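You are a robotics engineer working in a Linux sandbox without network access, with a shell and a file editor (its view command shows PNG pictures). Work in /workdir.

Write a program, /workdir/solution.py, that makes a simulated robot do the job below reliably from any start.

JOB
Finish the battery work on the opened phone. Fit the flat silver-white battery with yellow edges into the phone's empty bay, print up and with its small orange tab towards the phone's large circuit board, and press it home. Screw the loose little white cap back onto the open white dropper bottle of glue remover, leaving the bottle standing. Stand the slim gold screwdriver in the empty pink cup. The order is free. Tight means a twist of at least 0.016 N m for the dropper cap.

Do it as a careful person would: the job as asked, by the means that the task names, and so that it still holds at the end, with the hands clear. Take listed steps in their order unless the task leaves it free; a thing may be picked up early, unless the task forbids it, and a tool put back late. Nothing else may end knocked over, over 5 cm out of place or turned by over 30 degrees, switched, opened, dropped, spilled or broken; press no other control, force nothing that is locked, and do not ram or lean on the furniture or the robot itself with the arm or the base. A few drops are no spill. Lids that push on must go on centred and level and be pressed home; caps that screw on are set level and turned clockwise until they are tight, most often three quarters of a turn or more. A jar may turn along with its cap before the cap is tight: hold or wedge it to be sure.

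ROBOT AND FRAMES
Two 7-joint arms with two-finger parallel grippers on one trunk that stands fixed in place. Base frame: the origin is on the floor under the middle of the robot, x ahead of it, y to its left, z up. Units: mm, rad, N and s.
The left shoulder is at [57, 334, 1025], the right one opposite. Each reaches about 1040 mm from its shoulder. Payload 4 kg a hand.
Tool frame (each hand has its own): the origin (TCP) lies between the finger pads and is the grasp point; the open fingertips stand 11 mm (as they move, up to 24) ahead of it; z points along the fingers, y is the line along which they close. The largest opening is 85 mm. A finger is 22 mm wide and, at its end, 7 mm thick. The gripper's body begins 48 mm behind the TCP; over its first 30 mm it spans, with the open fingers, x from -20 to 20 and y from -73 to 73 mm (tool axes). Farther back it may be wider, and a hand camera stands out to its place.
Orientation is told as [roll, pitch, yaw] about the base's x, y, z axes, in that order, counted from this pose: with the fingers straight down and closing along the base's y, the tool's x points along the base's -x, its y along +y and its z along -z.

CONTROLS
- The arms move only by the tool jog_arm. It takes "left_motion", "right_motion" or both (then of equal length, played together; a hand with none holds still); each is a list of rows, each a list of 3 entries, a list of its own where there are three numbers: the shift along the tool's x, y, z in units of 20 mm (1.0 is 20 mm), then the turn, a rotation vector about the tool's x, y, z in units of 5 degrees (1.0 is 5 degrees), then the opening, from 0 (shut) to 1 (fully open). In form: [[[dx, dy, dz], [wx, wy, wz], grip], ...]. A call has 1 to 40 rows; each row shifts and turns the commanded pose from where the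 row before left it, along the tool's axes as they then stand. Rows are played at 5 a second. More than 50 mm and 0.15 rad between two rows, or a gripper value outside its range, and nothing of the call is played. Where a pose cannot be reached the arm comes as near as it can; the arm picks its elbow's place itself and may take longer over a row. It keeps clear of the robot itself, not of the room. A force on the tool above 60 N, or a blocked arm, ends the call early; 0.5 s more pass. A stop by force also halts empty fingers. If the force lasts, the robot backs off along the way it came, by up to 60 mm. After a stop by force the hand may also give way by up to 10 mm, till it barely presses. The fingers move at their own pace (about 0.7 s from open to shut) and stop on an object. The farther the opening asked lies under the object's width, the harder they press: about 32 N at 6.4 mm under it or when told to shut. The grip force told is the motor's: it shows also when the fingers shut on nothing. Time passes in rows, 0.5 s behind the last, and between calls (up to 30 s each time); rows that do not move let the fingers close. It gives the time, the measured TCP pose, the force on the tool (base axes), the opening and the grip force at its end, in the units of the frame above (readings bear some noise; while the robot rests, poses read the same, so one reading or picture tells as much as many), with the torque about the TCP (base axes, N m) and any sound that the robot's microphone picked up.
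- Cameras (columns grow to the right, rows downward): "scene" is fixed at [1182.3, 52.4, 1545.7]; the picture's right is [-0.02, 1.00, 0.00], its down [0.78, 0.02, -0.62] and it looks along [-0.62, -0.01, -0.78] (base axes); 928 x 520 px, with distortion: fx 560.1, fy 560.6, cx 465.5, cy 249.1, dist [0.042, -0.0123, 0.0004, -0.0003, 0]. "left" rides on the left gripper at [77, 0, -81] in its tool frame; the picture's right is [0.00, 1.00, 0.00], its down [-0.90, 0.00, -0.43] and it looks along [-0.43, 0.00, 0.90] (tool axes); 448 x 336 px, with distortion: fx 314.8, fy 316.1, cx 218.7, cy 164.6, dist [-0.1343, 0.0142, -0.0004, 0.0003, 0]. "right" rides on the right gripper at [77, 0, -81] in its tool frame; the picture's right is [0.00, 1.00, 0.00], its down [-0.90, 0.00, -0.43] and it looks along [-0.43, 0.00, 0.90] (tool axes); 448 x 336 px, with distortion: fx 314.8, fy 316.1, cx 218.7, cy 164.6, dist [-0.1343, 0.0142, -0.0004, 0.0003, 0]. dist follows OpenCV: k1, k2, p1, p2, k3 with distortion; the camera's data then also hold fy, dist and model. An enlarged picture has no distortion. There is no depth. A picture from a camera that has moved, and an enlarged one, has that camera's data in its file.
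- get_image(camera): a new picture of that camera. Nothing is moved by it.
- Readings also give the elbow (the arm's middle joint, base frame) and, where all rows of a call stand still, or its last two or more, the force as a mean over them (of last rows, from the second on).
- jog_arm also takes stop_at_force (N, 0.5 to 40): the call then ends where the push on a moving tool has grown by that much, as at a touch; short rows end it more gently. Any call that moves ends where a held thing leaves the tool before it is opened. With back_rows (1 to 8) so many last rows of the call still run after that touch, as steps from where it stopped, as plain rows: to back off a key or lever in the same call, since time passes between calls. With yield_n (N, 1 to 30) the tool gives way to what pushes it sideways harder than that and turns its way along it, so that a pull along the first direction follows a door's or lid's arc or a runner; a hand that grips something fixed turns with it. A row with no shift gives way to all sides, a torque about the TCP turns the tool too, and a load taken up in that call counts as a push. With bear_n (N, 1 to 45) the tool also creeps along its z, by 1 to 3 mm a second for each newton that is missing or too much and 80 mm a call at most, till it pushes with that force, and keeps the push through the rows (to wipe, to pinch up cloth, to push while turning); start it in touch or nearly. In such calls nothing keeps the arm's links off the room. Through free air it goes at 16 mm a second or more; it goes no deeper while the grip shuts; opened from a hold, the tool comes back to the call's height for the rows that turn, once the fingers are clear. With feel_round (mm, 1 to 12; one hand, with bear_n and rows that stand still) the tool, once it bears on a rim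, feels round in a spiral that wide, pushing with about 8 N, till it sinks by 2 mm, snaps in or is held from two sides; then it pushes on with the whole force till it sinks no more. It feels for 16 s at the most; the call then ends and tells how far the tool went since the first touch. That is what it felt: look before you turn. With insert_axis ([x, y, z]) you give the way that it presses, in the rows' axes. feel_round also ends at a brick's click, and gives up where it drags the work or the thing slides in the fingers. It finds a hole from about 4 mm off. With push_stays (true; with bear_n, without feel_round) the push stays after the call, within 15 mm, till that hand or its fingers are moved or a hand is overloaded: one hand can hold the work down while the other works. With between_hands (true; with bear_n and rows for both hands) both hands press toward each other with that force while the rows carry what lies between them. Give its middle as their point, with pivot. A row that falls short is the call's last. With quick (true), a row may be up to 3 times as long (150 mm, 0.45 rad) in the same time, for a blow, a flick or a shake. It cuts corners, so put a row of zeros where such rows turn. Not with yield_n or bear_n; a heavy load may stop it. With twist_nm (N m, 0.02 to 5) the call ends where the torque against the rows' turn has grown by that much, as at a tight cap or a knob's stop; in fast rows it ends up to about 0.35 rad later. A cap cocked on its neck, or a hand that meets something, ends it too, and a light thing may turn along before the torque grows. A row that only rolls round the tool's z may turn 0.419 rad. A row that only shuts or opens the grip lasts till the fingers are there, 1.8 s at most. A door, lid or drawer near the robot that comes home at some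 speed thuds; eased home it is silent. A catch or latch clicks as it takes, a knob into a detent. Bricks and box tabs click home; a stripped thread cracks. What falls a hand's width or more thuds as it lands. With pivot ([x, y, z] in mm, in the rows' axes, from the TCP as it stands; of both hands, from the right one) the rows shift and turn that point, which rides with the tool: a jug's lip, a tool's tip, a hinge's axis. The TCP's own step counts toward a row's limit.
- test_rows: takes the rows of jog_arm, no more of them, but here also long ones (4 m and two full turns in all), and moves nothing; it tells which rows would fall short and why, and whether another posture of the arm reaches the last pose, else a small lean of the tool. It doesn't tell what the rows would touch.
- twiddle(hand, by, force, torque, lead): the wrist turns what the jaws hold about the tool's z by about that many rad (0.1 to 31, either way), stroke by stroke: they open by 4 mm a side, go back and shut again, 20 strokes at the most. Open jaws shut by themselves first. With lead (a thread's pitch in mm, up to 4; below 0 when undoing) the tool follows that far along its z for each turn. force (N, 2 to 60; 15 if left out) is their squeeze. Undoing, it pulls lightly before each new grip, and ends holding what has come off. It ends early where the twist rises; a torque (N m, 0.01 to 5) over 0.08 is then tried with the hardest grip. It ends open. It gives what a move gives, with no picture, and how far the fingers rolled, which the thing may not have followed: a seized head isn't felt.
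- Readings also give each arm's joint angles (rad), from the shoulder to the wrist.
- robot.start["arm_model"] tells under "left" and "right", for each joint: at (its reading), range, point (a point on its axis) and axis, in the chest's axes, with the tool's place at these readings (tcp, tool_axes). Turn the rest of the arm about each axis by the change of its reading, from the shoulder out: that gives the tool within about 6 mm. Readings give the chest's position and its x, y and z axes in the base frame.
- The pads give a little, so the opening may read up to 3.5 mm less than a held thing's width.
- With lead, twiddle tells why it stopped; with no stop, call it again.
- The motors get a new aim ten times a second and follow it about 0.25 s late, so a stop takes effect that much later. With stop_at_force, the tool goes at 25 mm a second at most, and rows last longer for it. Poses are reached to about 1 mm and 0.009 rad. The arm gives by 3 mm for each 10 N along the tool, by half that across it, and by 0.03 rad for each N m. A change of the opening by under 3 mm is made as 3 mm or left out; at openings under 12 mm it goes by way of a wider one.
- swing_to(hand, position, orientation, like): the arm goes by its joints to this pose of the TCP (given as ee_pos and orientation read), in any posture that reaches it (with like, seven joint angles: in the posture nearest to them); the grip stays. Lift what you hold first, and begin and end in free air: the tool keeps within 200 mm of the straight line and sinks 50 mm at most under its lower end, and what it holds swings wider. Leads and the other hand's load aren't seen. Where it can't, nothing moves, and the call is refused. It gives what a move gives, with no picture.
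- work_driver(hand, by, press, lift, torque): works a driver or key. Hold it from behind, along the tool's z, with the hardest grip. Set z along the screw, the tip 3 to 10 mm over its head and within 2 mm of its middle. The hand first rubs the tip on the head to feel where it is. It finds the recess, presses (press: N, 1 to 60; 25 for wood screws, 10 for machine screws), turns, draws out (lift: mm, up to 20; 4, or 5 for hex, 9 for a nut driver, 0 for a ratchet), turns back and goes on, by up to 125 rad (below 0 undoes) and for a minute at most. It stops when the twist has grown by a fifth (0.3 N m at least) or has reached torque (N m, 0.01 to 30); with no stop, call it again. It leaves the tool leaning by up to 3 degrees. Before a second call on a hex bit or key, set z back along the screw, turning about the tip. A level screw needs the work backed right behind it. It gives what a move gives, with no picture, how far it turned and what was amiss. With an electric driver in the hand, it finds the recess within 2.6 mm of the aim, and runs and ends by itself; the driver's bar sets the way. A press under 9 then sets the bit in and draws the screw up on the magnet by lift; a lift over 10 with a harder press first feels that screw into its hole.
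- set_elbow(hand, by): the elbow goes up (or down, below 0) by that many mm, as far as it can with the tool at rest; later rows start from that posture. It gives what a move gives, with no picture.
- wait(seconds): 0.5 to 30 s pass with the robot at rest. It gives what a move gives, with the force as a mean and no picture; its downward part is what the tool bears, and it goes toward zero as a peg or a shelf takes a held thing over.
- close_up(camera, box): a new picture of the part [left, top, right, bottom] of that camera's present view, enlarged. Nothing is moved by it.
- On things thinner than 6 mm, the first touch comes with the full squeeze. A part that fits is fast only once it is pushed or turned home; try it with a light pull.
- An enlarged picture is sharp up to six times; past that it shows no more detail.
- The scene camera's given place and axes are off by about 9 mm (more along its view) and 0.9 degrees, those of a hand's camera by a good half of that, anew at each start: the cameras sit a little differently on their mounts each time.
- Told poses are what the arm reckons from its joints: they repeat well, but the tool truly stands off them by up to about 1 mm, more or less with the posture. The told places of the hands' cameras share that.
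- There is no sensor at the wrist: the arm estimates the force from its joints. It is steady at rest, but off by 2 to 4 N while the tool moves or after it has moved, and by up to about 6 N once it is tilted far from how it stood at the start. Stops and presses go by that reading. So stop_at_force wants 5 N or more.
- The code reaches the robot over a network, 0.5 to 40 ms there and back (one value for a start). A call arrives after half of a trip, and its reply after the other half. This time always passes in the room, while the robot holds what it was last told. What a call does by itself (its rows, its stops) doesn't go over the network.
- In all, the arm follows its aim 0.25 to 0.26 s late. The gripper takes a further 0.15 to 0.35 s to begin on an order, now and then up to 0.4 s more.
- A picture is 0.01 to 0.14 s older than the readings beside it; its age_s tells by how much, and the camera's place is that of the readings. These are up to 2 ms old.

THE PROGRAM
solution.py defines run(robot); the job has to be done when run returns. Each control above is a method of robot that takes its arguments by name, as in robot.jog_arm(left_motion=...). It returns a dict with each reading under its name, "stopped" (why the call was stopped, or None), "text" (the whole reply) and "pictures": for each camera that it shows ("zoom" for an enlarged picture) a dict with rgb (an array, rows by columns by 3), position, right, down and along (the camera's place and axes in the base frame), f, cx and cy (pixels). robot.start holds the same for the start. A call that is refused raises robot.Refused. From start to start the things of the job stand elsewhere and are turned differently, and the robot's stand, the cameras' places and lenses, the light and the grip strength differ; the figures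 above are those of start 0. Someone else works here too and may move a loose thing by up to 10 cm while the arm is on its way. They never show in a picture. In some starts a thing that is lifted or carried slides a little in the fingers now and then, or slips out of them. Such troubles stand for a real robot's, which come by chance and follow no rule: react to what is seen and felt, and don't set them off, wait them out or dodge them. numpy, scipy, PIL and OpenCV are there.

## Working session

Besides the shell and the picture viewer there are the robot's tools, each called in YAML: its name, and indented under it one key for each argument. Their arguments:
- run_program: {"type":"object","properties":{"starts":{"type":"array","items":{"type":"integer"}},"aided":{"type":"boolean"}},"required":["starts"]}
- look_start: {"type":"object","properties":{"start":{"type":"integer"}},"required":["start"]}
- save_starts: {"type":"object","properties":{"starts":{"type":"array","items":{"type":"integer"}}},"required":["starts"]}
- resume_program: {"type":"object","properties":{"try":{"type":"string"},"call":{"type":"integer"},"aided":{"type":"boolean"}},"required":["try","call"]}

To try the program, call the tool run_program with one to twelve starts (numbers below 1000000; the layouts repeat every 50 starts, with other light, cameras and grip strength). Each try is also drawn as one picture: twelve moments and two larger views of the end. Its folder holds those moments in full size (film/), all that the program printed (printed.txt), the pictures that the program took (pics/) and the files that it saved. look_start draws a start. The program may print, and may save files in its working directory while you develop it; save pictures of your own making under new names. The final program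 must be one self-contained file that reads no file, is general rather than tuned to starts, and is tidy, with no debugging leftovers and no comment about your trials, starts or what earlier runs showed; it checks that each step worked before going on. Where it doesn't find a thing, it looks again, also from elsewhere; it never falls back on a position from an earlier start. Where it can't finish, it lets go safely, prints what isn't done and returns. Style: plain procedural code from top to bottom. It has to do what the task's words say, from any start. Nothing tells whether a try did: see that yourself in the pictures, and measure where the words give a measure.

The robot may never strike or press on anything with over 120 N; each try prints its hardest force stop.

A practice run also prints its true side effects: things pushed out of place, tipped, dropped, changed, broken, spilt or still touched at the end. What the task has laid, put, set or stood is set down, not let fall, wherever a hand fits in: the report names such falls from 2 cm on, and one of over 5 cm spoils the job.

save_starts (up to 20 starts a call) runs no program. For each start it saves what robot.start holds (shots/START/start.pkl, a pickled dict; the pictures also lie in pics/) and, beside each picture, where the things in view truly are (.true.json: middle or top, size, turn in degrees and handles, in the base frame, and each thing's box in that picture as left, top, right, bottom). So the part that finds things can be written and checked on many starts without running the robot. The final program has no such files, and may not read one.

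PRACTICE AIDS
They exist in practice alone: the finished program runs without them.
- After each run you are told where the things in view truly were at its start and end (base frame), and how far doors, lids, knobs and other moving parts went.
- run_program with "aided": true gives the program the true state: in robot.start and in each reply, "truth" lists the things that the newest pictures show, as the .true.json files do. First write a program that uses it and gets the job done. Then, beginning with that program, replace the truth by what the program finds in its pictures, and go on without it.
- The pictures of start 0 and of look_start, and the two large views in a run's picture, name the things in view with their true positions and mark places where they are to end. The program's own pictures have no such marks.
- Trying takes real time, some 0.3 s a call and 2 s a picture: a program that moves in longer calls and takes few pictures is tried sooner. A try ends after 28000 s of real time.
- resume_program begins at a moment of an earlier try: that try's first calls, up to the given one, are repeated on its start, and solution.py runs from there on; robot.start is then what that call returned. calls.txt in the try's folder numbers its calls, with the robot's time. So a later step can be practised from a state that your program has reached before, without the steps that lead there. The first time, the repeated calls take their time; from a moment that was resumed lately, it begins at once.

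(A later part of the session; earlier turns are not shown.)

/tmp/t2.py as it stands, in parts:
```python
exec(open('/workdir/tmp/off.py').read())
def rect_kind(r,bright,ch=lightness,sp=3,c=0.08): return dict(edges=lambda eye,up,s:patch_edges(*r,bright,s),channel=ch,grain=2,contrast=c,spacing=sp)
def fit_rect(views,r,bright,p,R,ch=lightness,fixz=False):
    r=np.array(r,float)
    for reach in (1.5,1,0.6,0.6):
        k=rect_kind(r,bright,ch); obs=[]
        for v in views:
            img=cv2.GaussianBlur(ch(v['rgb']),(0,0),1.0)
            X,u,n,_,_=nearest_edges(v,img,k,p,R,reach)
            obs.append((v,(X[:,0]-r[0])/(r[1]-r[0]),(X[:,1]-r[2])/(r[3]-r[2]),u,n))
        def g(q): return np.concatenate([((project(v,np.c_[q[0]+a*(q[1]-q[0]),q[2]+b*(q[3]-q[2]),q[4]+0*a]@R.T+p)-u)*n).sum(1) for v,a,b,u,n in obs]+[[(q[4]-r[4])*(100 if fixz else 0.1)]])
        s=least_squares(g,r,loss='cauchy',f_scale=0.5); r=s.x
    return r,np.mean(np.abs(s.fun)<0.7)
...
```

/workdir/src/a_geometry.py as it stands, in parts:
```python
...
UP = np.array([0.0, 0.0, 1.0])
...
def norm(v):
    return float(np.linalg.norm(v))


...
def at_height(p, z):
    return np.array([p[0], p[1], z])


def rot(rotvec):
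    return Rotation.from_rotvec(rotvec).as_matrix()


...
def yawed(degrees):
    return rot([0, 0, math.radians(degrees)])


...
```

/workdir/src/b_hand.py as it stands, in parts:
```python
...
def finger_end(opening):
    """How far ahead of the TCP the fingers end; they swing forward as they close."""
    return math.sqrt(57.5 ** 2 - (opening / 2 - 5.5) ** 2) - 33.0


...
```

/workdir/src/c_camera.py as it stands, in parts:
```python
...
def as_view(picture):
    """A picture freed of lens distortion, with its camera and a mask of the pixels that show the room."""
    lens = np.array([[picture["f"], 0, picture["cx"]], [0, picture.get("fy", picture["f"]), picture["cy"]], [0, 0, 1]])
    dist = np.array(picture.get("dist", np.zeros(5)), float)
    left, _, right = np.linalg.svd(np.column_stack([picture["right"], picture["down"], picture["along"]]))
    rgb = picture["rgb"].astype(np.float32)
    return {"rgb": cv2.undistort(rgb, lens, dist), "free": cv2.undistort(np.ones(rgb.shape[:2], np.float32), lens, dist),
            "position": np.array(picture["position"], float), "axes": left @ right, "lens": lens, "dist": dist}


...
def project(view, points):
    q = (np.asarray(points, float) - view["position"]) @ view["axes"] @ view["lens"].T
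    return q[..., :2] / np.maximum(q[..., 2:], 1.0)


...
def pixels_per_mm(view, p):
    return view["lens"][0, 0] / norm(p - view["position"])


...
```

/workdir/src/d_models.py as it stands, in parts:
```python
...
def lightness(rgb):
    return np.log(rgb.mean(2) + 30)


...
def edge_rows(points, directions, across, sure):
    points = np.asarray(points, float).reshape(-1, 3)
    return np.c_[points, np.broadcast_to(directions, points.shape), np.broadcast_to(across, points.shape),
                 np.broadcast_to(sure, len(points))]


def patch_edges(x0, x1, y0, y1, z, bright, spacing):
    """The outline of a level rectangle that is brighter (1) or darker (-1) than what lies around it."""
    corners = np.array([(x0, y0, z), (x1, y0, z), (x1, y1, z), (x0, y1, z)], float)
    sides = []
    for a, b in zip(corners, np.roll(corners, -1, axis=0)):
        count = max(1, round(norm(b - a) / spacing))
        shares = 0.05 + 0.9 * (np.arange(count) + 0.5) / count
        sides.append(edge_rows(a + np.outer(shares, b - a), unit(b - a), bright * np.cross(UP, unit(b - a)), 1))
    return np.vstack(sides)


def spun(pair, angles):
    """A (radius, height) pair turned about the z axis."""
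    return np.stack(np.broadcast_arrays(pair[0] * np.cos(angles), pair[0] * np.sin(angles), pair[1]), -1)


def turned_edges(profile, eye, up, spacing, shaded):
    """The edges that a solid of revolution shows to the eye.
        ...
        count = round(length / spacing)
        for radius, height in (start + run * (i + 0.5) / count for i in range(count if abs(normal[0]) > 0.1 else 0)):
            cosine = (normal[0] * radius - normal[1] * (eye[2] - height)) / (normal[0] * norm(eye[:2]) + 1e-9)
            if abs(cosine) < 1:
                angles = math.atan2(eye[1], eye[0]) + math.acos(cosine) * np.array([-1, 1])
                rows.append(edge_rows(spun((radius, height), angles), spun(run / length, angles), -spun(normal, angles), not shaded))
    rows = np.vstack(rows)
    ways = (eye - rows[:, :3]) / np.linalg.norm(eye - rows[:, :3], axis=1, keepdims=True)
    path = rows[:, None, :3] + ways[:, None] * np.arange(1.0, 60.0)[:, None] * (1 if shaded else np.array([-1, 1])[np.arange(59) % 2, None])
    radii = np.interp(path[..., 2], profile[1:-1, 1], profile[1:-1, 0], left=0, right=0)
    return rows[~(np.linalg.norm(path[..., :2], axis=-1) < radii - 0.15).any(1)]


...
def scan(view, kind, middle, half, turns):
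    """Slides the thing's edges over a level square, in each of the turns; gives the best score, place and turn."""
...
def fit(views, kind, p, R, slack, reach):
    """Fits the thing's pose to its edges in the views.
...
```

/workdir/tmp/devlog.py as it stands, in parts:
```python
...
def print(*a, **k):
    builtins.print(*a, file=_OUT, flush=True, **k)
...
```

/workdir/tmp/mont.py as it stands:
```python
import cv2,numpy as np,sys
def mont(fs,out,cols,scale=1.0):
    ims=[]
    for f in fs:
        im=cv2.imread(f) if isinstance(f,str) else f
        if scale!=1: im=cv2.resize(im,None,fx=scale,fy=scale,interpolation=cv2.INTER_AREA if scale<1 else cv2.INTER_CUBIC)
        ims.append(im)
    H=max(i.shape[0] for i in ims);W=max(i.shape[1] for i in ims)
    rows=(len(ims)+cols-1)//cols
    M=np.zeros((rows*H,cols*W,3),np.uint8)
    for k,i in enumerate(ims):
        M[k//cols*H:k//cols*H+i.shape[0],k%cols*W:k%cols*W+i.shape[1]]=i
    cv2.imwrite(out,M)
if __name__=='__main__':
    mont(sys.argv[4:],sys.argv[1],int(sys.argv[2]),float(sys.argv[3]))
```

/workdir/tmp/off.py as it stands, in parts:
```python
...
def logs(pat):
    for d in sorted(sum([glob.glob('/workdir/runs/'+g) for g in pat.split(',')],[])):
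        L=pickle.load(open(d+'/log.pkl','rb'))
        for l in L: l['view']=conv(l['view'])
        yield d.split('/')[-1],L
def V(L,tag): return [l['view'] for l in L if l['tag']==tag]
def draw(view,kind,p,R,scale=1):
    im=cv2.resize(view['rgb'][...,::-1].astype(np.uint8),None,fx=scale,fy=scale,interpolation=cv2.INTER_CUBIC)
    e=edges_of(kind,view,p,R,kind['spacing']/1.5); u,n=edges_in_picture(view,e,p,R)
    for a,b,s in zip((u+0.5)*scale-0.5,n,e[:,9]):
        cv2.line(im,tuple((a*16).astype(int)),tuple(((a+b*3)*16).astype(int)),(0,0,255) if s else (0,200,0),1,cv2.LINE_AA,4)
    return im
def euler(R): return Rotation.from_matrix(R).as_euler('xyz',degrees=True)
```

```bash
cd /workdir; python3 - <<'EOF'
s=open('src/d_models.py').read()
s=s.replace("np.log(rgb.mean(2) + 30)","np.log(rgb.mean(2) + 150)").replace("count = max(1, round(norm(b - a) / spacing))","count = max(2, round(norm(b - a) / spacing))")
s=s.replace('''    path = rows[:, None, :3] + ways[:, None] * np.arange(1.0, 60.0)[:, None] * (1 if shaded else np.array([-1, 1])[np.arange(59) % 2, None])
''','''    path = rows[:, None, :3] + ways[:, None] * np.arange(1.0, 60.0)[:, None]
''')
open('src/d_models.py','w').write(s)
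EOF
cat > src/e_kinds.py <<'EOF'

# ---------------------------------------------------------------- the things of the job
# Frames: the mat's is on its top face, the phone's in the middle of the bay's floor with x towards the main board,
# the battery's in the middle of its label with x towards the tab. The turned things have z along their axis, from
# their foot; the screwdriver's runs from its middle towards the tip.

MAT_HALF, MAT_THICKNESS = np.array([96.0, 163.0]), 3.0
BATTERY_WIDTH, BATTERY_THICKNESS = 62.5, 4.2
CAP = [(6.6, 0), (6.6, 9), (2.75, 9), (1.1, 21)]
BOTTLE = [(11.4, 0), (11.4, 28), (5.5, 34), (5.5, 38)]
CUP = [(19.5, 0), (25.2, 60)]
DRIVER_HANDLE = [(6.0, -53), (5.4, -50), (4.0, -47.5), (4.8, -44), (4.8, -19), (4.0, -8), (4.8, 10), (4.7, 20), (3.7, 29), (1.7, 36.5)]
DRIVER_TIP = 53.0


def mat_edges(eye, up, spacing):
    return patch_edges(-MAT_HALF[0], MAT_HALF[0], -MAT_HALF[1], MAT_HALF[1], -0.5, 1, spacing)


def board_edges(eye, up, spacing):
    return np.vstack([patch_edges(-64.4, -50.5, -24, 24, 1.2, -1, spacing), patch_edges(52.9, 73.3, -25.2, -6.3, 2.8, 1, spacing),
                      patch_edges(54.2, 78.6, -3.4, 6.6, 3.3, 1, spacing)])


def phone_edges(eye, up, spacing):
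    return np.vstack([patch_edges(-43.7, 43.7, -7.9, 7.9, 0, -1, spacing), board_edges(eye, up, spacing)])


def battery_edges(eye, up, spacing):
    return np.vstack([patch_edges(39.0, 41.5, -30.5, 30.5, 0, 1, spacing), patch_edges(-41.5, -38.5, -30.5, 30.5, 0, 1, spacing),
                      patch_edges(45, 53.5, 15.5, 22.5, -1.5, 1, spacing)])


def cap_edges(eye, up, spacing):
    return turned_edges(CAP, eye, up, spacing, True)


def bottle_edges(eye, up, spacing):
    return turned_edges(BOTTLE, eye, up, spacing, True)


def cup_edges(eye, up, spacing):
    angles = np.linspace(0, 2 * np.pi, int(145 / spacing), endpoint=False)
    mouth = edge_rows(spun((23.0, CUP[-1][1]), angles), spun((1, 0), angles + np.pi / 2), spun((1, 0), angles), 1)
    return np.vstack([turned_edges(CUP, eye, up, spacing, False), mouth])


def driver_edges(eye, up, spacing):
    return turned_edges(DRIVER_HANDLE, eye, up, spacing, False)


def kind_of(edges, channel, contrast, grain, spacing, size, centre):
    """contrast is the least step that counts as an edge, grain the search's step, spacing that of the edge points."""
    return {"edges": edges, "channel": channel, "contrast": contrast, "grain": grain, "spacing": spacing,
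            "size": size, "centre": np.array([0.0, 0.0, centre])}


KINDS = {
    "mat": kind_of(mat_edges, blueness, 0.15, 3.0, 30.0, 340, 0),
    "phone": kind_of(phone_edges, lightness, 0.06, 2.5, 10.0, 170, 0),
    "boards": kind_of(board_edges, lightness, 0.06, 2.0, 8.0, 170, 0),
    "battery": kind_of(battery_edges, warmth, 0.12, 2.0, 9.0, 120, 0),
    "cap": kind_of(cap_edges, lightness, 0.015, 0.8, 2.5, 36, 10),
    "bottle": kind_of(bottle_edges, lightness, 0.015, 1.0, 4.0, 58, 21),
    "cup": kind_of(cup_edges, pinkness, 0.07, 2.0, 9.0, 100, 32),
    "driver": kind_of(driver_edges, warmth, 0.2, 2.0, 6.0, 125, 0),
}

EOF
cat > /tmp/t3.py <<'EOF'
exec(open('/workdir/tmp/off.py').read())
ims=[]
LIE=rot([0,math.pi/2,0])
for d,L in logs('01[89]_*'):
    o=L[0]['o']; S=L[-1]['seen']; m=np.array([851,-24,762.5])+o
    print(d)
    truth={'mat':m,'phone':np.array([838.4,-35.2,769.0])+o,'boards':np.array([838.4,-35.2,769.0])+o,'battery':np.array([810,85,767.])+o,'cap':np.array([790,200,759.5])+o,'bottle':at_height(S['glue remover bottle']['centre'],759.5),'cup':at_height(S['pen cup']['centre'],762.5),'driver':np.array([775,-153,767.3])+o}
    allh=[yawed(a) for a in range(0,360,5)]
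    for name,wt,zt,turns,slack in [('mat','mat','cal',[yawed(a) for a in range(-10,11,2)],[9,9,5,.01,.01,3]),('phone','mat','phone',allh,[5,5,5,.01,5,3]),('battery','mat','battery',allh,[5,5,5,.01,.01,3]),('cap','wide','cap',[np.eye(3)],[3,3,3,.01,.01,.01]),('bottle','wide','bottle',[np.eye(3)],[3,3,3,.01,.01,.01]),('cup','wider','cup',[np.eye(3)],[5,5,5,.01,.01,.01]),('driver','wider','sd',[h@LIE for h in allh],[5,5,5,3,1,.01])]:
        k=KINDS[name]; t=truth[name]; v=V(L,wt)[0]; t0=time.time()
        c=at_height(m+([0,225,0] if name in('cap','bottle') else [0,-100,0] if name in('cup','driver') else 0),t[2])
        s,p,R=scan(v,k,c,130,turns); t1=time.time()
        v2=dict(v,free=v['free'].copy()); cv2.circle(v2['free'],tuple(project(v,t+k['centre']).astype(int)),int(k['size']*0.45*pixels_per_mm(v,t)),0,-1)
        s2=scan(v2,k,c,130,turns)[0]
        vs=V(L,zt); p1,R1,q=fit(vs,k,p,R,slack,5)
        p2,R2,q2=fit(vs[:1],k,p,R,slack,5)
        print('  %-8s'%name,'%.2f / %.2f'%(s,s2),(p-t)[:2],'%.1fs'%(t1-t0),'fit',p1-t,euler(R1 if name!='driver' else R1@LIE.T),'%.2f'%q,'one',p2-t,'%.2f'%q2)
        if d.endswith('t5') and name not in('cap','bottle'): ims+=[draw(v,k,p1,R1,1.4) for v in vs[:2]]
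mont(ims,'/workdir/tmp/m1.png',3)
EOF
python3 /tmp/t3.py
```

```text
018_start0
  mat      0.74 / 0.32 [ 2. -1.] 0.1s fit [ 1.75 -0.25  0.46] [ 0.   -0.    1.62] 0.50 one [ 0.04 -1.82  4.12] 0.87
  phone    0.82 / 0.44 [ 0.1 -1.3] 0.5s fit [ 0.26 -0.81  0.85] [-0.01 -2.1  -9.32] 0.95 one [ 0.03 -0.72 -0.9 ] 0.96
  battery  0.81 / 0.36 [ 1. -3.] 0.5s fit [ 0.29 -1.29 -0.95] [-0.    0.   -0.06] 0.97 one [ 0.29 -1.29 -0.95] 0.97
  cap      0.53 / 0.52 [ 2.2 -1. ] 0.0s fit [ 0.22 -1.33 -0.59] [ 0.  0. -0.] 0.83 one [ 0.46 -1.44 -1.73] 0.90
  bottle   0.51 / 0.51 [113. 112.] 0.0s fit [113. 112.   0.] [0. 0. 0.] 0.00 one [113. 112.   0.] 0.00
  cup      0.78 / 0.26 [ 1. -1.] 0.0s fit [-0.73 -0.65  1.04] [-0. -0. -0.] 0.71 one [-2.86 -0.45  2.62] 0.94
  driver   0.91 / 0.72 [ 0. -1.] 0.6s fit [ 0.35 -1.71 -2.33] [-0.   -0.16 90.03] 0.78 one [-0.99 -0.67  0.27] 0.82
018_start2
  mat      0.76 / 0.31 [ 2. -1.] 0.0s fit [ 4.17 -0.58  0.85] [-0.    0.    1.84] 0.59 one [ 5.36 -1.78 -2.82] 0.72
  phone    0.84 / 0.40 [0.1 1.2] 0.4s fit [ 0.31  0.36 -0.02] [-0.01 -1.84 -9.44] 0.86 one [ 0.64  0.38 -1.88] 0.94
  battery  0.76 / 0.36 [ 1. -3.] 0.5s fit [ 0.56  0.17 -2.65] [ 0.    0.   -0.19] 0.97 one [ 0.56  0.17 -2.65] 0.97
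  cap      0.55 / 0.50 [ 2.2 -0.2] 0.0s fit [ 0.53  0.11 -0.68] [ 0.  0. -0.] 0.75 one [ 0.93  0.12 -1.68] 0.89
  bottle   0.60 / 0.49 [1. 0.] 0.0s fit [ 0.02 -0.26 -0.48] [-0. -0. -0.] 0.65 one [-0.15 -0.02 -0.17] 0.64
  cup      0.77 / 0.22 [2. 1.] 0.0s fit [-0.37  0.58  1.98] [ 0. -0.  0.] 0.70 one [-2.27  0.37  3.18] 0.89
  driver   0.93 / 0.58 [0. 1.] 0.6s fit [ 0.15 -0.2  -0.65] [ 0.   -0.29 89.41] 0.76 one [ 0.01  0.15 -0.56] 0.82
019_start13
  mat      0.83 / 0.37 [2. 2.] 0.0s fit [ 2.15  7.08 -0.72] [ 0.   -0.    2.58] 0.51 one [0.71 8.31 5.02] 0.72
  phone    0.84 / 0.43 [0.1 1.2] 0.4s fit [0.38 1.15 0.81] [-0.02 -2.9  -9.16] 0.94 one [ 0.32  1.28 -0.36] 0.96
  battery  0.81 / 0.36 [1. 1.] 0.5s fit [ 0.01  0.87 -0.69] [-0.    0.    0.03] 0.97 one [ 0.01  0.87 -0.69] 0.97
  cap      0.55 / 0.51 [0.6 1.4] 0.0s fit [ 0.03  0.65 -0.28] [ 0. -0.  0.] 0.80 one [ 0.43  0.52 -1.77] 0.93
  bottle   0.60 / 0.50 [-1.  0.] 0.0s fit [ 0.09  0.26 -0.47] [-0.  0.  0.] 0.71 one [-1.05  1.41  2.04] 0.71
  cup      0.73 / 0.28 [0. 2.] 0.0s fit [0.68 1.26 0.81] [ 0. -0.  0.] 0.80 one [-1.51  1.67  2.59] 0.90
  driver   0.93 / 0.75 [0. 1.] 0.6s fit [ 0.79  0.46 -1.84] [-0.    0.06 89.08] 0.81 one [ 0.62  0.8  -1.58] 0.75
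019_start16
  mat      0.72 / 0.33 [2. 2.] 0.0s fit [0.92 1.83 0.78] [-0.   -0.    2.08] 0.56 one [1.43 1.14 4.9 ] 0.77
  phone    0.79 / 0.40 [0.1 1.2] 0.4s fit [-0.46  0.68  0.68] [-0.03 -3.27 -9.07] 0.96 one [-0.35  0.7   0.95] 0.94
  battery  0.84 / 0.36 [-1. -1.] 0.5s fit [-0.58  0.2   0.03] [-0.    0.    0.08] 0.97 one [-0.58  0.2   0.03] 0.97
  cap      0.56 / 0.56 [ 29.4 102.2] 0.0s fit [ 29.4 102.2   0. ] [0. 0. 0.] 0.00 one [ 29.4 102.2   0. ] 0.00
  bottle   0.51 / 0.51 [99. 44.] 0.0s fit [99. 44.  0.] [0. 0. 0.] 0.00 one [99. 44.  0.] 0.00
  cup      0.75 / 0.22 [2. 0.] 0.0s fit [-1.05  1.29  2.69] [-0. -0. -0.] 0.84 one [-3.03  1.43  3.92] 0.93
  driver   0.94 / 0.63 [0. 1.] 0.6s fit [-0.24  0.56  0.03] [ 0.   -0.11 89.59] 0.87 one [-0.48  0.91  0.03] 0.84
019_start24
  mat      0.77 / 0.36 [ 5. -1.] 0.0s fit [ 4.89 -0.62  6.86] [-0.    0.    1.61] 0.26 one [ 0.42  0.36 17.24] 0.66
  phone    0.83 / 0.48 [2.6 1.2] 0.4s fit [-0.12  0.18  0.11] [-0.03 -3.68 -9.14] 0.97 one [0.04 0.2  0.3 ] 0.96
  battery  0.85 / 0.36 [ 1. -1.] 0.5s fit [-0.09  0.12 -0.1 ] [ 0.    0.   -0.12] 0.97 one [-0.09  0.12 -0.1 ] 0.97
  cap      0.53 / 0.53 [ 65.4 106.2] 0.0s fit [ 65.4 106.2   0. ] [0. 0. 0.] 0.00 one [ 65.4 106.2   0. ] 0.00
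  bottle   0.48 / 0.48 [ 95. 113.] 0.0s fit [ 95. 113.   0.] [0. 0. 0.] 0.00 one [ 95. 113.   0.] 0.00
  cup      0.77 / 0.33 [2. 0.] 0.0s fit [-0.2   0.75  2.39] [ 0. -0.  0.] 0.93 one [-1.18  1.    3.19] 0.93
  driver   0.93 / 0.73 [0. 1.] 0.6s fit [0.07 0.31 0.34] [ 0.   -0.42 89.17] 0.86 one [ 1.    0.29 -1.41] 0.82
019_start3
  mat      0.72 / 0.34 [ 5. -4.] 0.0s fit [ 0.44 -1.29  6.71] [0.   0.   1.94] 0.45 one [ 0.66 -0.51  9.53] 0.70
  phone    0.82 / 0.39 [ 2.6 -1.3] 0.4s fit [0.87 1.39 1.91] [-0.03 -3.09 -9.01] 0.95 one [0.82 1.56 1.14] 0.96
  battery  0.81 / 0.35 [ 1. -1.] 0.5s fit [0.67 0.9  1.1 ] [-0.    0.    0.11] 0.97 one [0.67 0.9  1.1 ] 0.97
  cap      0.53 / 0.48 [3.8 0.6] 0.0s fit [0.31 1.45 1.91] [ 0. -0. -0.] 0.70 one [ 1.96  0.73 -1.16] 0.91
  bottle   0.51 / 0.51 [16. 56.] 0.0s fit [16.55 57.69 -3.42] [ 0. -0.  0.] 0.16 one [14.59 57.06 -0.71] 0.09
  cup      0.81 / 0.32 [2. 0.] 0.0s fit [-0.23  1.54  3.25] [ 0.  0. -0.] 0.93 one [-1.37  1.82  4.27] 0.90
  driver   0.94 / 0.67 [2. 1.] 0.6s fit [0.81 0.66 0.67] [ 0.   -0.13 89.98] 0.76 one [0.52 1.16 1.26] 0.82
019_start35
  mat      0.72 / 0.33 [ 2. -1.] 0.0s fit [ 2.72 -4.33 -1.21] [-0.   -0.    1.38] 0.57 one [ 2.39 -5.8  -3.81] 0.72
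  phone    0.81 / 0.43 [0.1 1.2] 0.4s fit [0.   0.11 0.04] [-0.03 -3.35 -9.07] 0.97 one [-0.04  0.18 -0.31] 0.96
  battery  0.61 / 0.35 [ 1. -1.] 0.5s fit [-0.19 -0.04 -0.22] [-0.    0.    0.03] 0.97 one [-0.19 -0.04 -0.22] 0.97
  cap      0.51 / 0.47 [ 1.4 -0.2] 0.0s fit [-0.37 -0.16 -0.16] [-0.  0. -0.] 0.83 one [-0.08 -0.35 -1.87] 0.95
  bottle   0.45 / 0.45 [112.  21.] 0.0s fit [112.  21.   0.] [0. 0. 0.] 0.00 one [112.  21.   0.] 0.00
  cup      0.71 / 0.26 [-1.  1.] 0.0s fit [-1.44  0.34  1.93] [-0. -0.  0.] 0.75 one [-3.04  0.19  2.5 ] 0.93
  driver   0.92 / 0.70 [0. 1.] 0.6s fit [-0.13 -0.53 -2.11] [ 0.   -0.1  89.86] 0.78 one [-1.26  0.17 -0.23] 0.84
019_start37
  mat      0.65 / 0.32 [ 2. -1.] 0.0s fit [-1.62 -1.95  0.92] [0.   0.   1.29] 0.38 one [-2.9  -6.81  1.76] 0.82
  phone    0.83 / 0.40 [ 2.6 -1.3] 0.4s fit [-0.86 -0.22  2.5 ] [-0.04 -4.19 -8.93] 0.95 one [-0.64 -0.23  3.3 ] 0.96
  battery  0.67 / 0.35 [1. 1.] 0.5s fit [-0.92 -0.75  3.46] [ 0.   -0.   -0.03] 0.97 one [-0.92 -0.75  3.46] 0.97
  cap      0.60 / 0.52 [-0.2 -2.6] 0.0s fit [-1.46 -2.2  -0.57] [ 0. -0. -0.] 0.75 one [-1.6  -2.06  0.17] 0.90
  bottle   0.49 / 0.49 [52. 79.] 0.0s fit [52. 79.  0.] [0. 0. 0.] 0.00 one [52. 79.  0.] 0.00
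  cup      0.82 / 0.25 [0. 0.] 0.0s fit [-1.44  0.47  2.15] [-0. -0. -0.] 0.90 one [-2.52  0.59  2.85] 0.91
  driver   0.93 / 0.71 [0. 1.] 0.5s fit [ 0.09 -0.22 -0.88] [ 0.   -0.16 89.98] 0.67 one [-0.47  0.33  0.13] 0.71
019_start5
  mat      0.76 / 0.34 [ 5. -1.] 0.0s fit [ 4.64 -1.86  1.85] [-0.01 -0.    1.66] 0.51 one [ 4.55 -4.01  0.59] 0.83
  phone    0.76 / 0.41 [ 2.6 -1.3] 0.4s fit [ 0.56 -1.    3.39] [-0.01 -1.97 -9.29] 0.85 one [ 1.   -0.87  0.94] 0.96
  battery  0.74 / 0.35 [ 1. -1.] 0.5s fit [ 0.61 -1.75  0.41] [0.   0.   0.02] 0.97 one [ 0.61 -1.75  0.41] 0.97
  cap      0.53 / 0.47 [-0.2 -1.8] 0.0s fit [ 1.22 -1.31 -0.19] [-0.  0. -0.] 0.68 one [ 0.84 -1.64 -0.96] 0.88
  bottle   0.58 / 0.44 [-1. -1.] 0.0s fit [ 1.71 -1.16  0.25] [ 0. -0. -0.] 0.63 one [-1.18 -1.46  2.39] 0.72
  cup      0.74 / 0.18 [2. 0.] 0.0s fit [-0.96 -0.01  4.04] [ 0. -0.  0.] 0.91 one [-2.19 -0.    4.9 ] 0.87
  driver   0.91 / 0.63 [2. 1.] 0.6s fit [ 1.55 -1.17 -0.56] [-0.   -0.26 90.3 ] 0.77 one [ 1.75 -0.16 -0.84] 0.80
019_start6
  mat      0.78 / 0.36 [2. 2.] 0.0s fit [ 0.83  5.04 -1.16] [-0.    0.    1.32] 0.43 one [-3.06  7.31  4.35] 0.74
  phone    0.82 / 0.41 [2.6 1.2] 0.4s fit [0.53 0.24 0.41] [-0.02 -3.3  -9.22] 0.94 one [ 0.74  0.33 -0.18] 0.96
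  battery  0.86 / 0.34 [1. 1.] 0.5s fit [ 0.39 -0.11 -0.26] [-0.    0.   -0.13] 0.96 one [ 0.39 -0.11 -0.26] 0.96
  cap      0.55 / 0.50 [1.4 0.6] 0.0s fit [-0.39 -0.01 -0.46] [ 0. -0.  0.] 0.51 one [ 0.04  0.3  -2.05] 0.90
  bottle   0.52 / 0.49 [-1.  1.] 0.0s fit [-0.45  0.04 -0.5 ] [-0. -0. -0.] 0.61 one [-1.44  0.53  1.39] 0.64
  cup      0.76 / 0.21 [ 0. -2.] 0.0s fit [-0.19 -0.81  1.93] [-0. -0.  0.] 0.77 one [-1.7  -0.69  3.03] 0.90
  driver   0.94 / 0.64 [ 0. -1.] 0.5s fit [ 0.44 -1.33 -0.69] [-0.    0.11 89.2 ] 0.76 one [ 0.13 -0.9  -0.37] 0.76
```

View /workdir/tmp/m1.png

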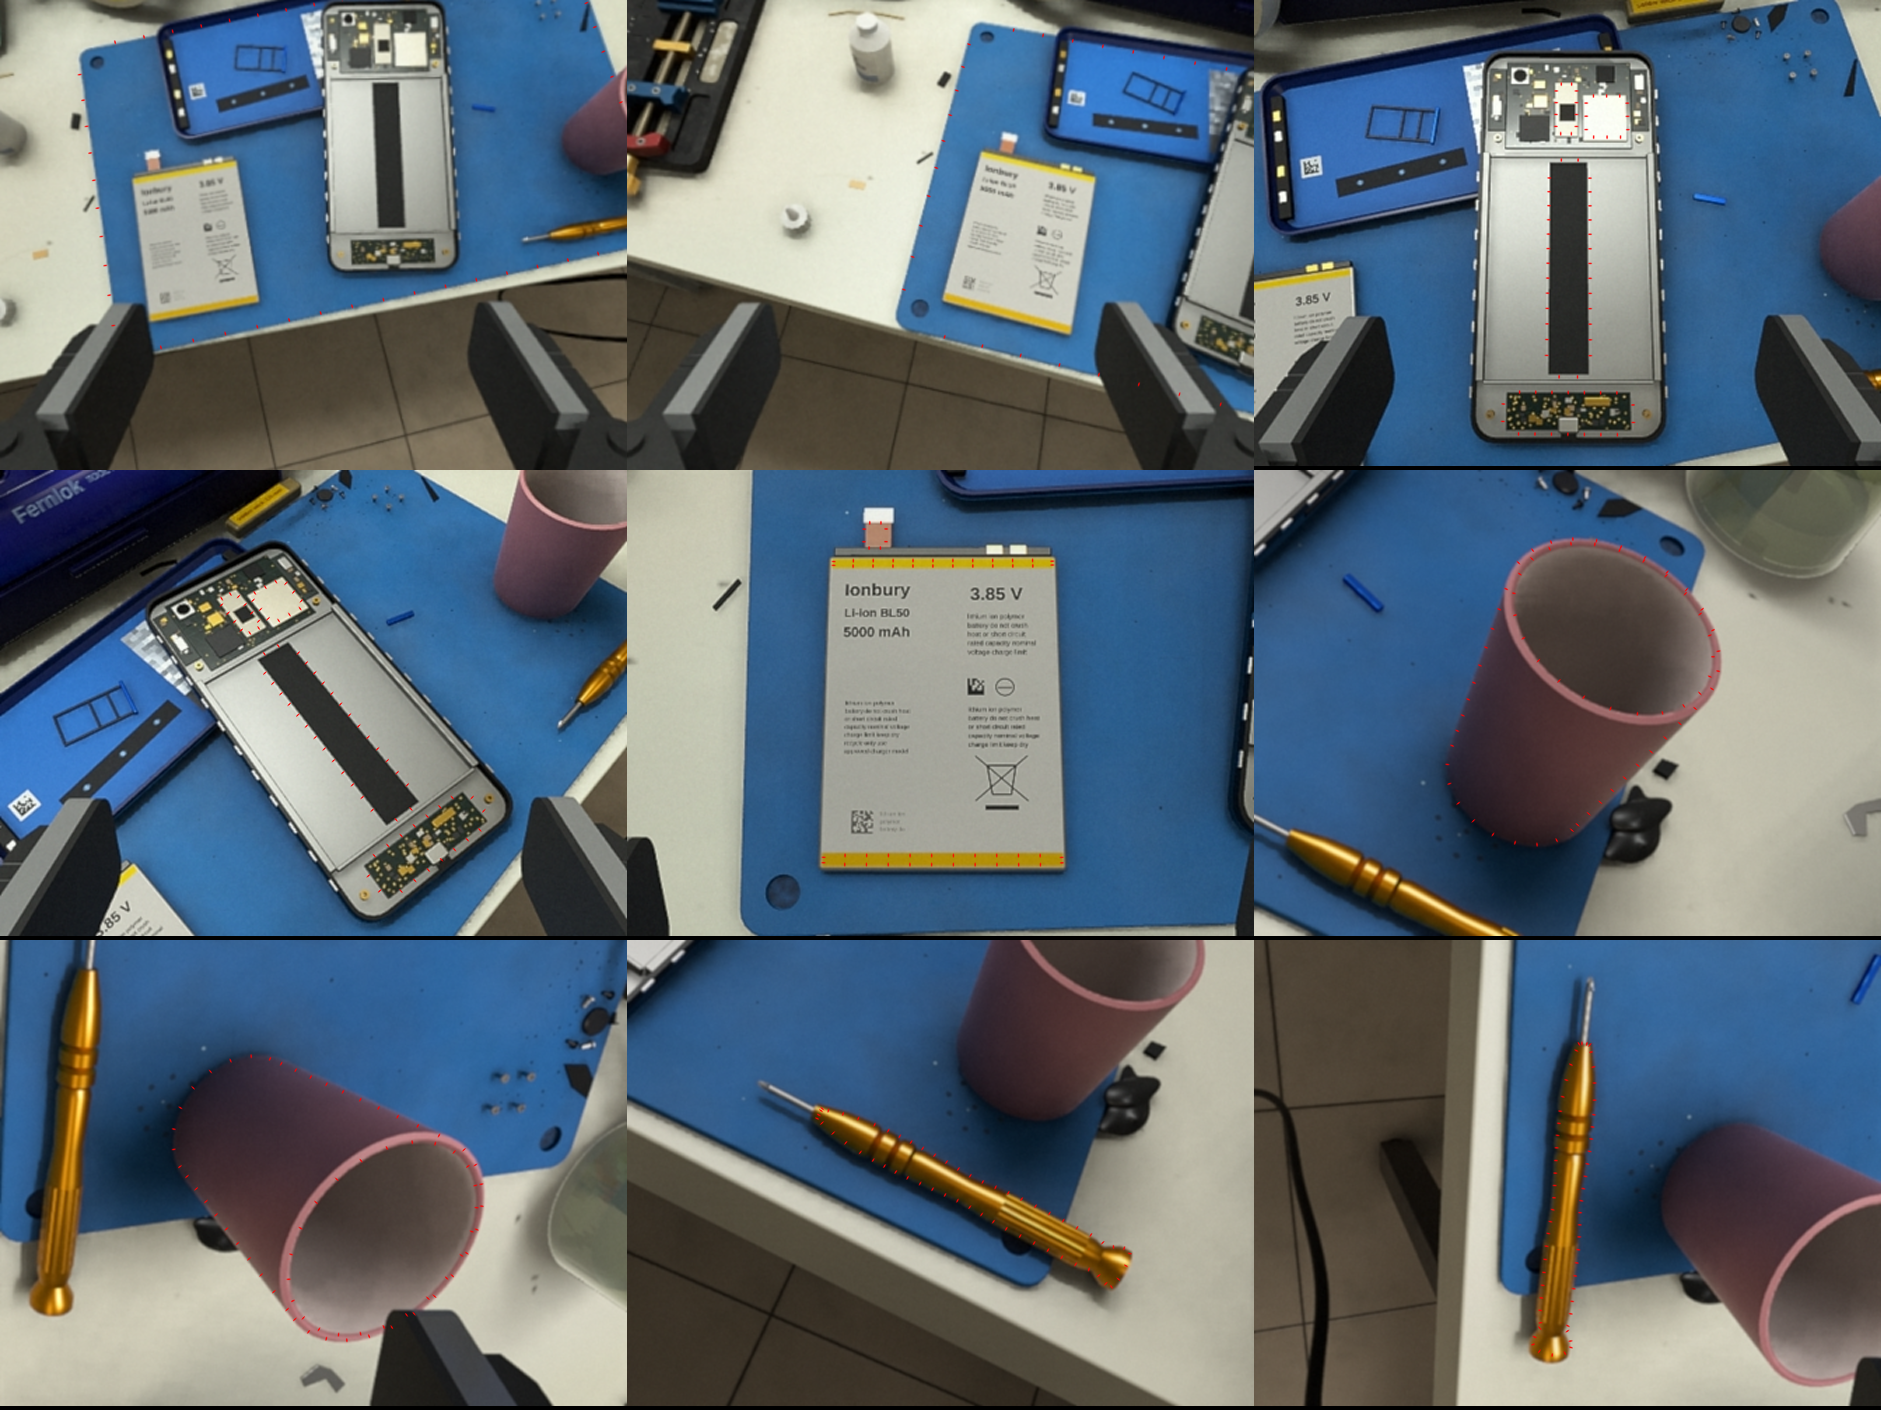

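```bash
cd /workdir; cat > /tmp/t4.py <<'EOF'
exec(open('/workdir/tmp/off.py').read())
src=open('/tmp/t2.py').read(); exec(src[src.index('def rect_kind'):src.index('out={}')].replace('(1.5,1,0.6,0.6)','(6,4,2,1.5)'))
A=[];B=[]
for d,L in logs('01[89]_*'):
    o=L[0]['o']; m=np.array([851,-24,762.5])+o
    vs=V(L,'mat')+V(L,'wide')+V(L,'wider')+V(L,'phone')
    A.append(np.r_[fit_rect(vs,(-91,91,-160,160,-0.5),1,m,yawed(2),blueness,True)])
    t=at_height(L[-1]['seen']['pen cup']['centre'],762.5); best=[]
    for r0 in (19.5,20.5,21.5):
      for r1 in (24.7,25.2,25.7):
        for h in (59,60,61):
            CUP[:]=[(r0,0),(r1,h)]
            p,R,q=fit(V(L,'cup')[:1],KINDS['cup'],t,np.eye(3),[3,3,.01,.01,.01,.01],2)
            best.append((q,r0,r1,h,*(p-t)[:2]))
    B.append(best)
print(np.array(A),np.median(A,0)); B=np.mean(B,0); print(B[np.argsort(-B[:,0])][:8])
EOF
python3 /tmp/t4.py
```

```text
[[ -95.64  100.82 -164.54  161.51   -2.07    0.77]
 [ -94.98  103.25 -162.75  163.32   -1.84    0.73]
 [ -94.97  100.4  -161.47  163.79   -0.86    0.72]
 [ -95.96  100.92 -162.45  163.34   -0.48    0.73]
 [ -95.06   99.66 -162.44  162.89   -0.13    0.72]
 [ -94.27  103.97 -164.23  163.33   -1.67    0.7 ]
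 [ -95.41  101.04 -163.17  162.54   -1.19    0.71]
 [ -96.17  101.35 -164.01  160.3    -0.63    0.72]
 [ -94.58  100.98 -164.37  161.7    -0.69    0.73]
 [ -95.24  101.96 -163.83  162.95   -1.64    0.73]] [ -95.15  101.01 -163.5   162.92   -1.02    0.73]
[[ 0.95 20.5  25.7  60.    1.56 -0.14]
 [ 0.9  20.5  25.7  61.    0.43 -0.01]
 [ 0.88 19.5  25.7  61.    0.42  0.21]
 [ 0.87 21.5  25.7  59.    2.75 -0.29]
 [ 0.83 20.5  25.7  59.    2.32 -0.25]
 [ 0.83 20.5  25.2  61.    0.44 -0.13]
 [ 0.81 20.5  25.2  60.    1.54 -0.45]
 [ 0.78 21.5  25.7  60.    1.63  0.01]]
```

```bash
cd /workdir; sed -i 's/^CUP = .*/CUP = [(20.5, 0), (25.6, 61)]/' src/e_kinds.py; cat > /tmp/t5.py <<'EOF'
exec(open('/workdir/tmp/off.py').read())
ims=[]
for d,L in logs('019_start16,019_start6'):
  for l in [l for l in L if l['tag']=='wide'][:1]+[l for l in L if l['tag']=='wider'][:1]:
    v=l['view']; p,R=l['pose']; w=l['width']; e=finger_end(w)
    im=cv2.resize(np.clip(v['rgb'][...,::-1]*1.5,0,255).astype(np.uint8),None,fx=4,fy=4,interpolation=cv2.INTER_CUBIC)
    for s in(-1,1):
        for x in(-11,11):
            for y in (w/2,w/2+7):
                for z in (e,e-37.5):
                    u=(project(v,p+R@[x,s*y,z])+0.5)*4-0.5; cv2.circle(im,tuple(u.astype(int)),3,(0,0,255),-1)
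    ims.append(np.hstack([im[820:,:560],im[820:,-620:-60]]))
mont(ims,'/workdir/tmp/m1.png',2,0.85)
EOF
python3 /tmp/t5.py
```

```text
(no output)
```

View /workdir/tmp/m1.png

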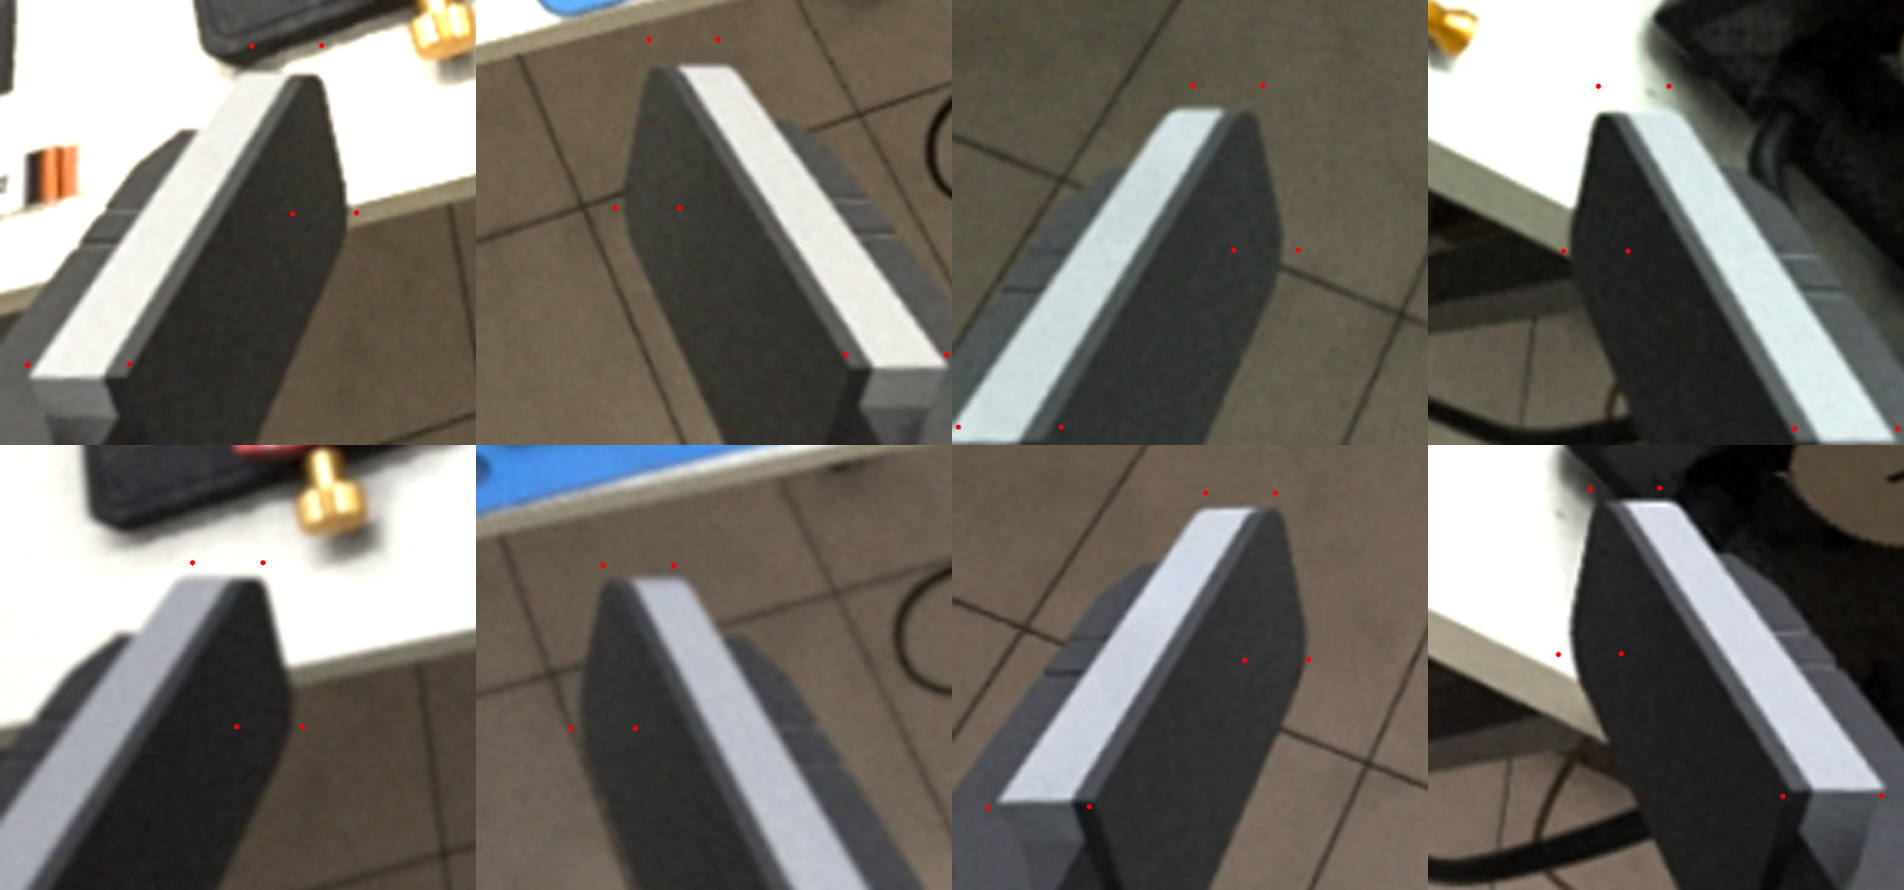

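```bash
cd /workdir; cat > /tmp/t6.py <<'EOF'
exec(open('/workdir/tmp/off.py').read())
G=dict(yi=43.8,yo=49.0,zb=-26.5)
def finger_edges(eye,up,spacing):
    z=np.arange(G['zb']+2,6,spacing/2)[:,None]*UP
    y=np.linspace(G['yi']+1,G['yo']-1,6)[:,None]*[0,1,0]
    rows=[]
    for s in(-1,1):
        rows+=[edge_rows(z+[11,s*G['yi'],0],UP,[0,s,0],1),edge_rows(z+[11,s*G['yo'],0],UP,[0,-s,0],1),edge_rows(s*y+[11,0,G['zb']],[0,1,0],UP,1)]
    return np.vstack(rows)
K=kind_of(finger_edges,lightness,0.03,1,8,100,0)
A=[]
for d,L in logs('01[89]_*'):
  for tags in (('mat','wide'),('wider',)):
    vs=[]
    for l in L:
        if l['tag'] in tags:
            v=l['view']; p,R=l['pose']
            vs.append(dict(v,position=R.T@(v['position']-p),axes=R.T@v['axes'],free=np.ones_like(v['free'])))
    s,p,R=scan(vs[0],K,np.zeros(3),8,[np.eye(3)])
    p1,R1,q=fit(vs,K,p,R,[5,5,5,.01,.01,.01],2)
    p2,R2,q2=fit(vs,K,p,R,[5,5,5,2,2,2],2)
    print(d,round(s,2),p1,round(q,2),'|',p2,euler(R2),round(q2,2),l['width'])
    A.append(np.r_[p1,p2,euler(R2)])
print(np.median(A,0),np.std(A,0))
mont([draw(vs[0],K,p1,R1,4)[800:]],'/workdir/tmp/m1.png',1)
EOF
python3 /tmp/t6.py
```

```text
018_start0 0.87 [0.14 0.96 0.27] 0.9 | [0.07 1.   0.11] [ 0.08 -0.31  0.16] 0.9 85.2
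018_start0 0.97 [-0.59  0.41 -0.91] 0.81 | [-0.59  0.48 -1.  ] [-0.06  0.04  0.15] 0.81 85.2
018_start2 0.84 [0.48 0.05 1.05] 0.95 | [0.46 0.13 0.9 ] [-0.18 -0.15  0.14] 0.96 85.3
018_start2 0.98 [ 0.8   1.01 -0.33] 0.77 | [ 0.83  0.95 -0.3 ] [ 0.02  0.15 -0.13] 0.77 85.3
019_start13 0.78 [ 0.38 -0.87 -0.89] 0.83 | [ 0.35 -0.86 -0.94] [ 0.03 -0.14  0.04] 0.83 85.3
019_start13 0.99 [1.43 0.04 0.08] 0.51 | [ 1.51  0.13 -0.14] [-0.24  0.31  0.12] 0.5 85.3
019_start16 0.88 [ 0.03  0.11 -1.12] 0.85 | [ 0.03  0.09 -1.12] [ 0.   -0.   -0.04] 0.84 85.2
019_start16 0.82 [ 0.82 -0.55 -0.35] 0.83 | [ 0.83 -0.6  -0.34] [ 0.16  0.16 -0.08] 0.83 85.2
019_start24 0.51 [ 0.49 -0.04  0.  ] 0.88 | [ 0.48  0.03 -0.  ] [ 0.01 -0.05  0.14] 0.89 85.0
019_start24 0.98 [ 1.56 -0.46 -0.16] 0.69 | [ 1.55 -0.34 -0.34] [ 0.2  -0.31  0.3 ] 0.69 85.0
019_start3 0.88 [ 0.64 -0.28 -0.09] 0.94 | [ 0.57 -0.36 -0.25] [-0.09 -0.27 -0.24] 0.94 85.3
019_start3 0.84 [ 1.61  0.12 -0.38] 0.72 | [ 1.55  0.27 -0.23] [-0.04 -0.26  0.34] 0.72 85.3
019_start35 0.91 [ 0.07  0.23 -1.08] 0.97 | [-0.    0.27 -1.32] [-0.07 -0.36  0.04] 0.98 85.1
019_start35 0.98 [ 0.83 -0.48 -1.25] 0.92 | [ 0.87 -0.55 -1.11] [-0.27  0.25 -0.36] 0.92 85.1
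019_start37 0.61 [ 0.73  0.23 -3.39] 0.92 | [ 0.67  0.15 -3.5 ] [-0.02 -0.14 -0.31] 0.91 85.1
019_start37 0.98 [ 0.48 -0.66 -1.15] 0.93 | [ 0.51 -0.59 -1.04] [0.03 0.18 0.12] 0.93 85.1
019_start5 0.94 [ 1.    0.83 -0.34] 0.89 | [ 0.97  0.79 -0.41] [ 0.18 -0.17 -0.02] 0.89 85.1
019_start5 0.94 [ 1.12  0.7  -1.99] 0.72 | [ 1.11  0.52 -2.29] [-0.23 -0.39 -0.5 ] 0.71 85.1
019_start6 0.59 [ 1.28 -0.01 -0.  ] 0.96 | [1.22 0.15 0.  ] [-0.08 -0.2   0.41] 0.95 85.1
019_start6 0.98 [ 0.9   0.44 -0.32] 0.7 | [ 0.9   0.39 -0.35] [-0.12 -0.06 -0.18] 0.7 85.1
[ 0.76  0.08 -0.35  0.75  0.14 -0.34 -0.03 -0.14  0.04] [0.54 0.52 0.91 0.55 0.51 0.92 0.13 0.2  0.23]
```

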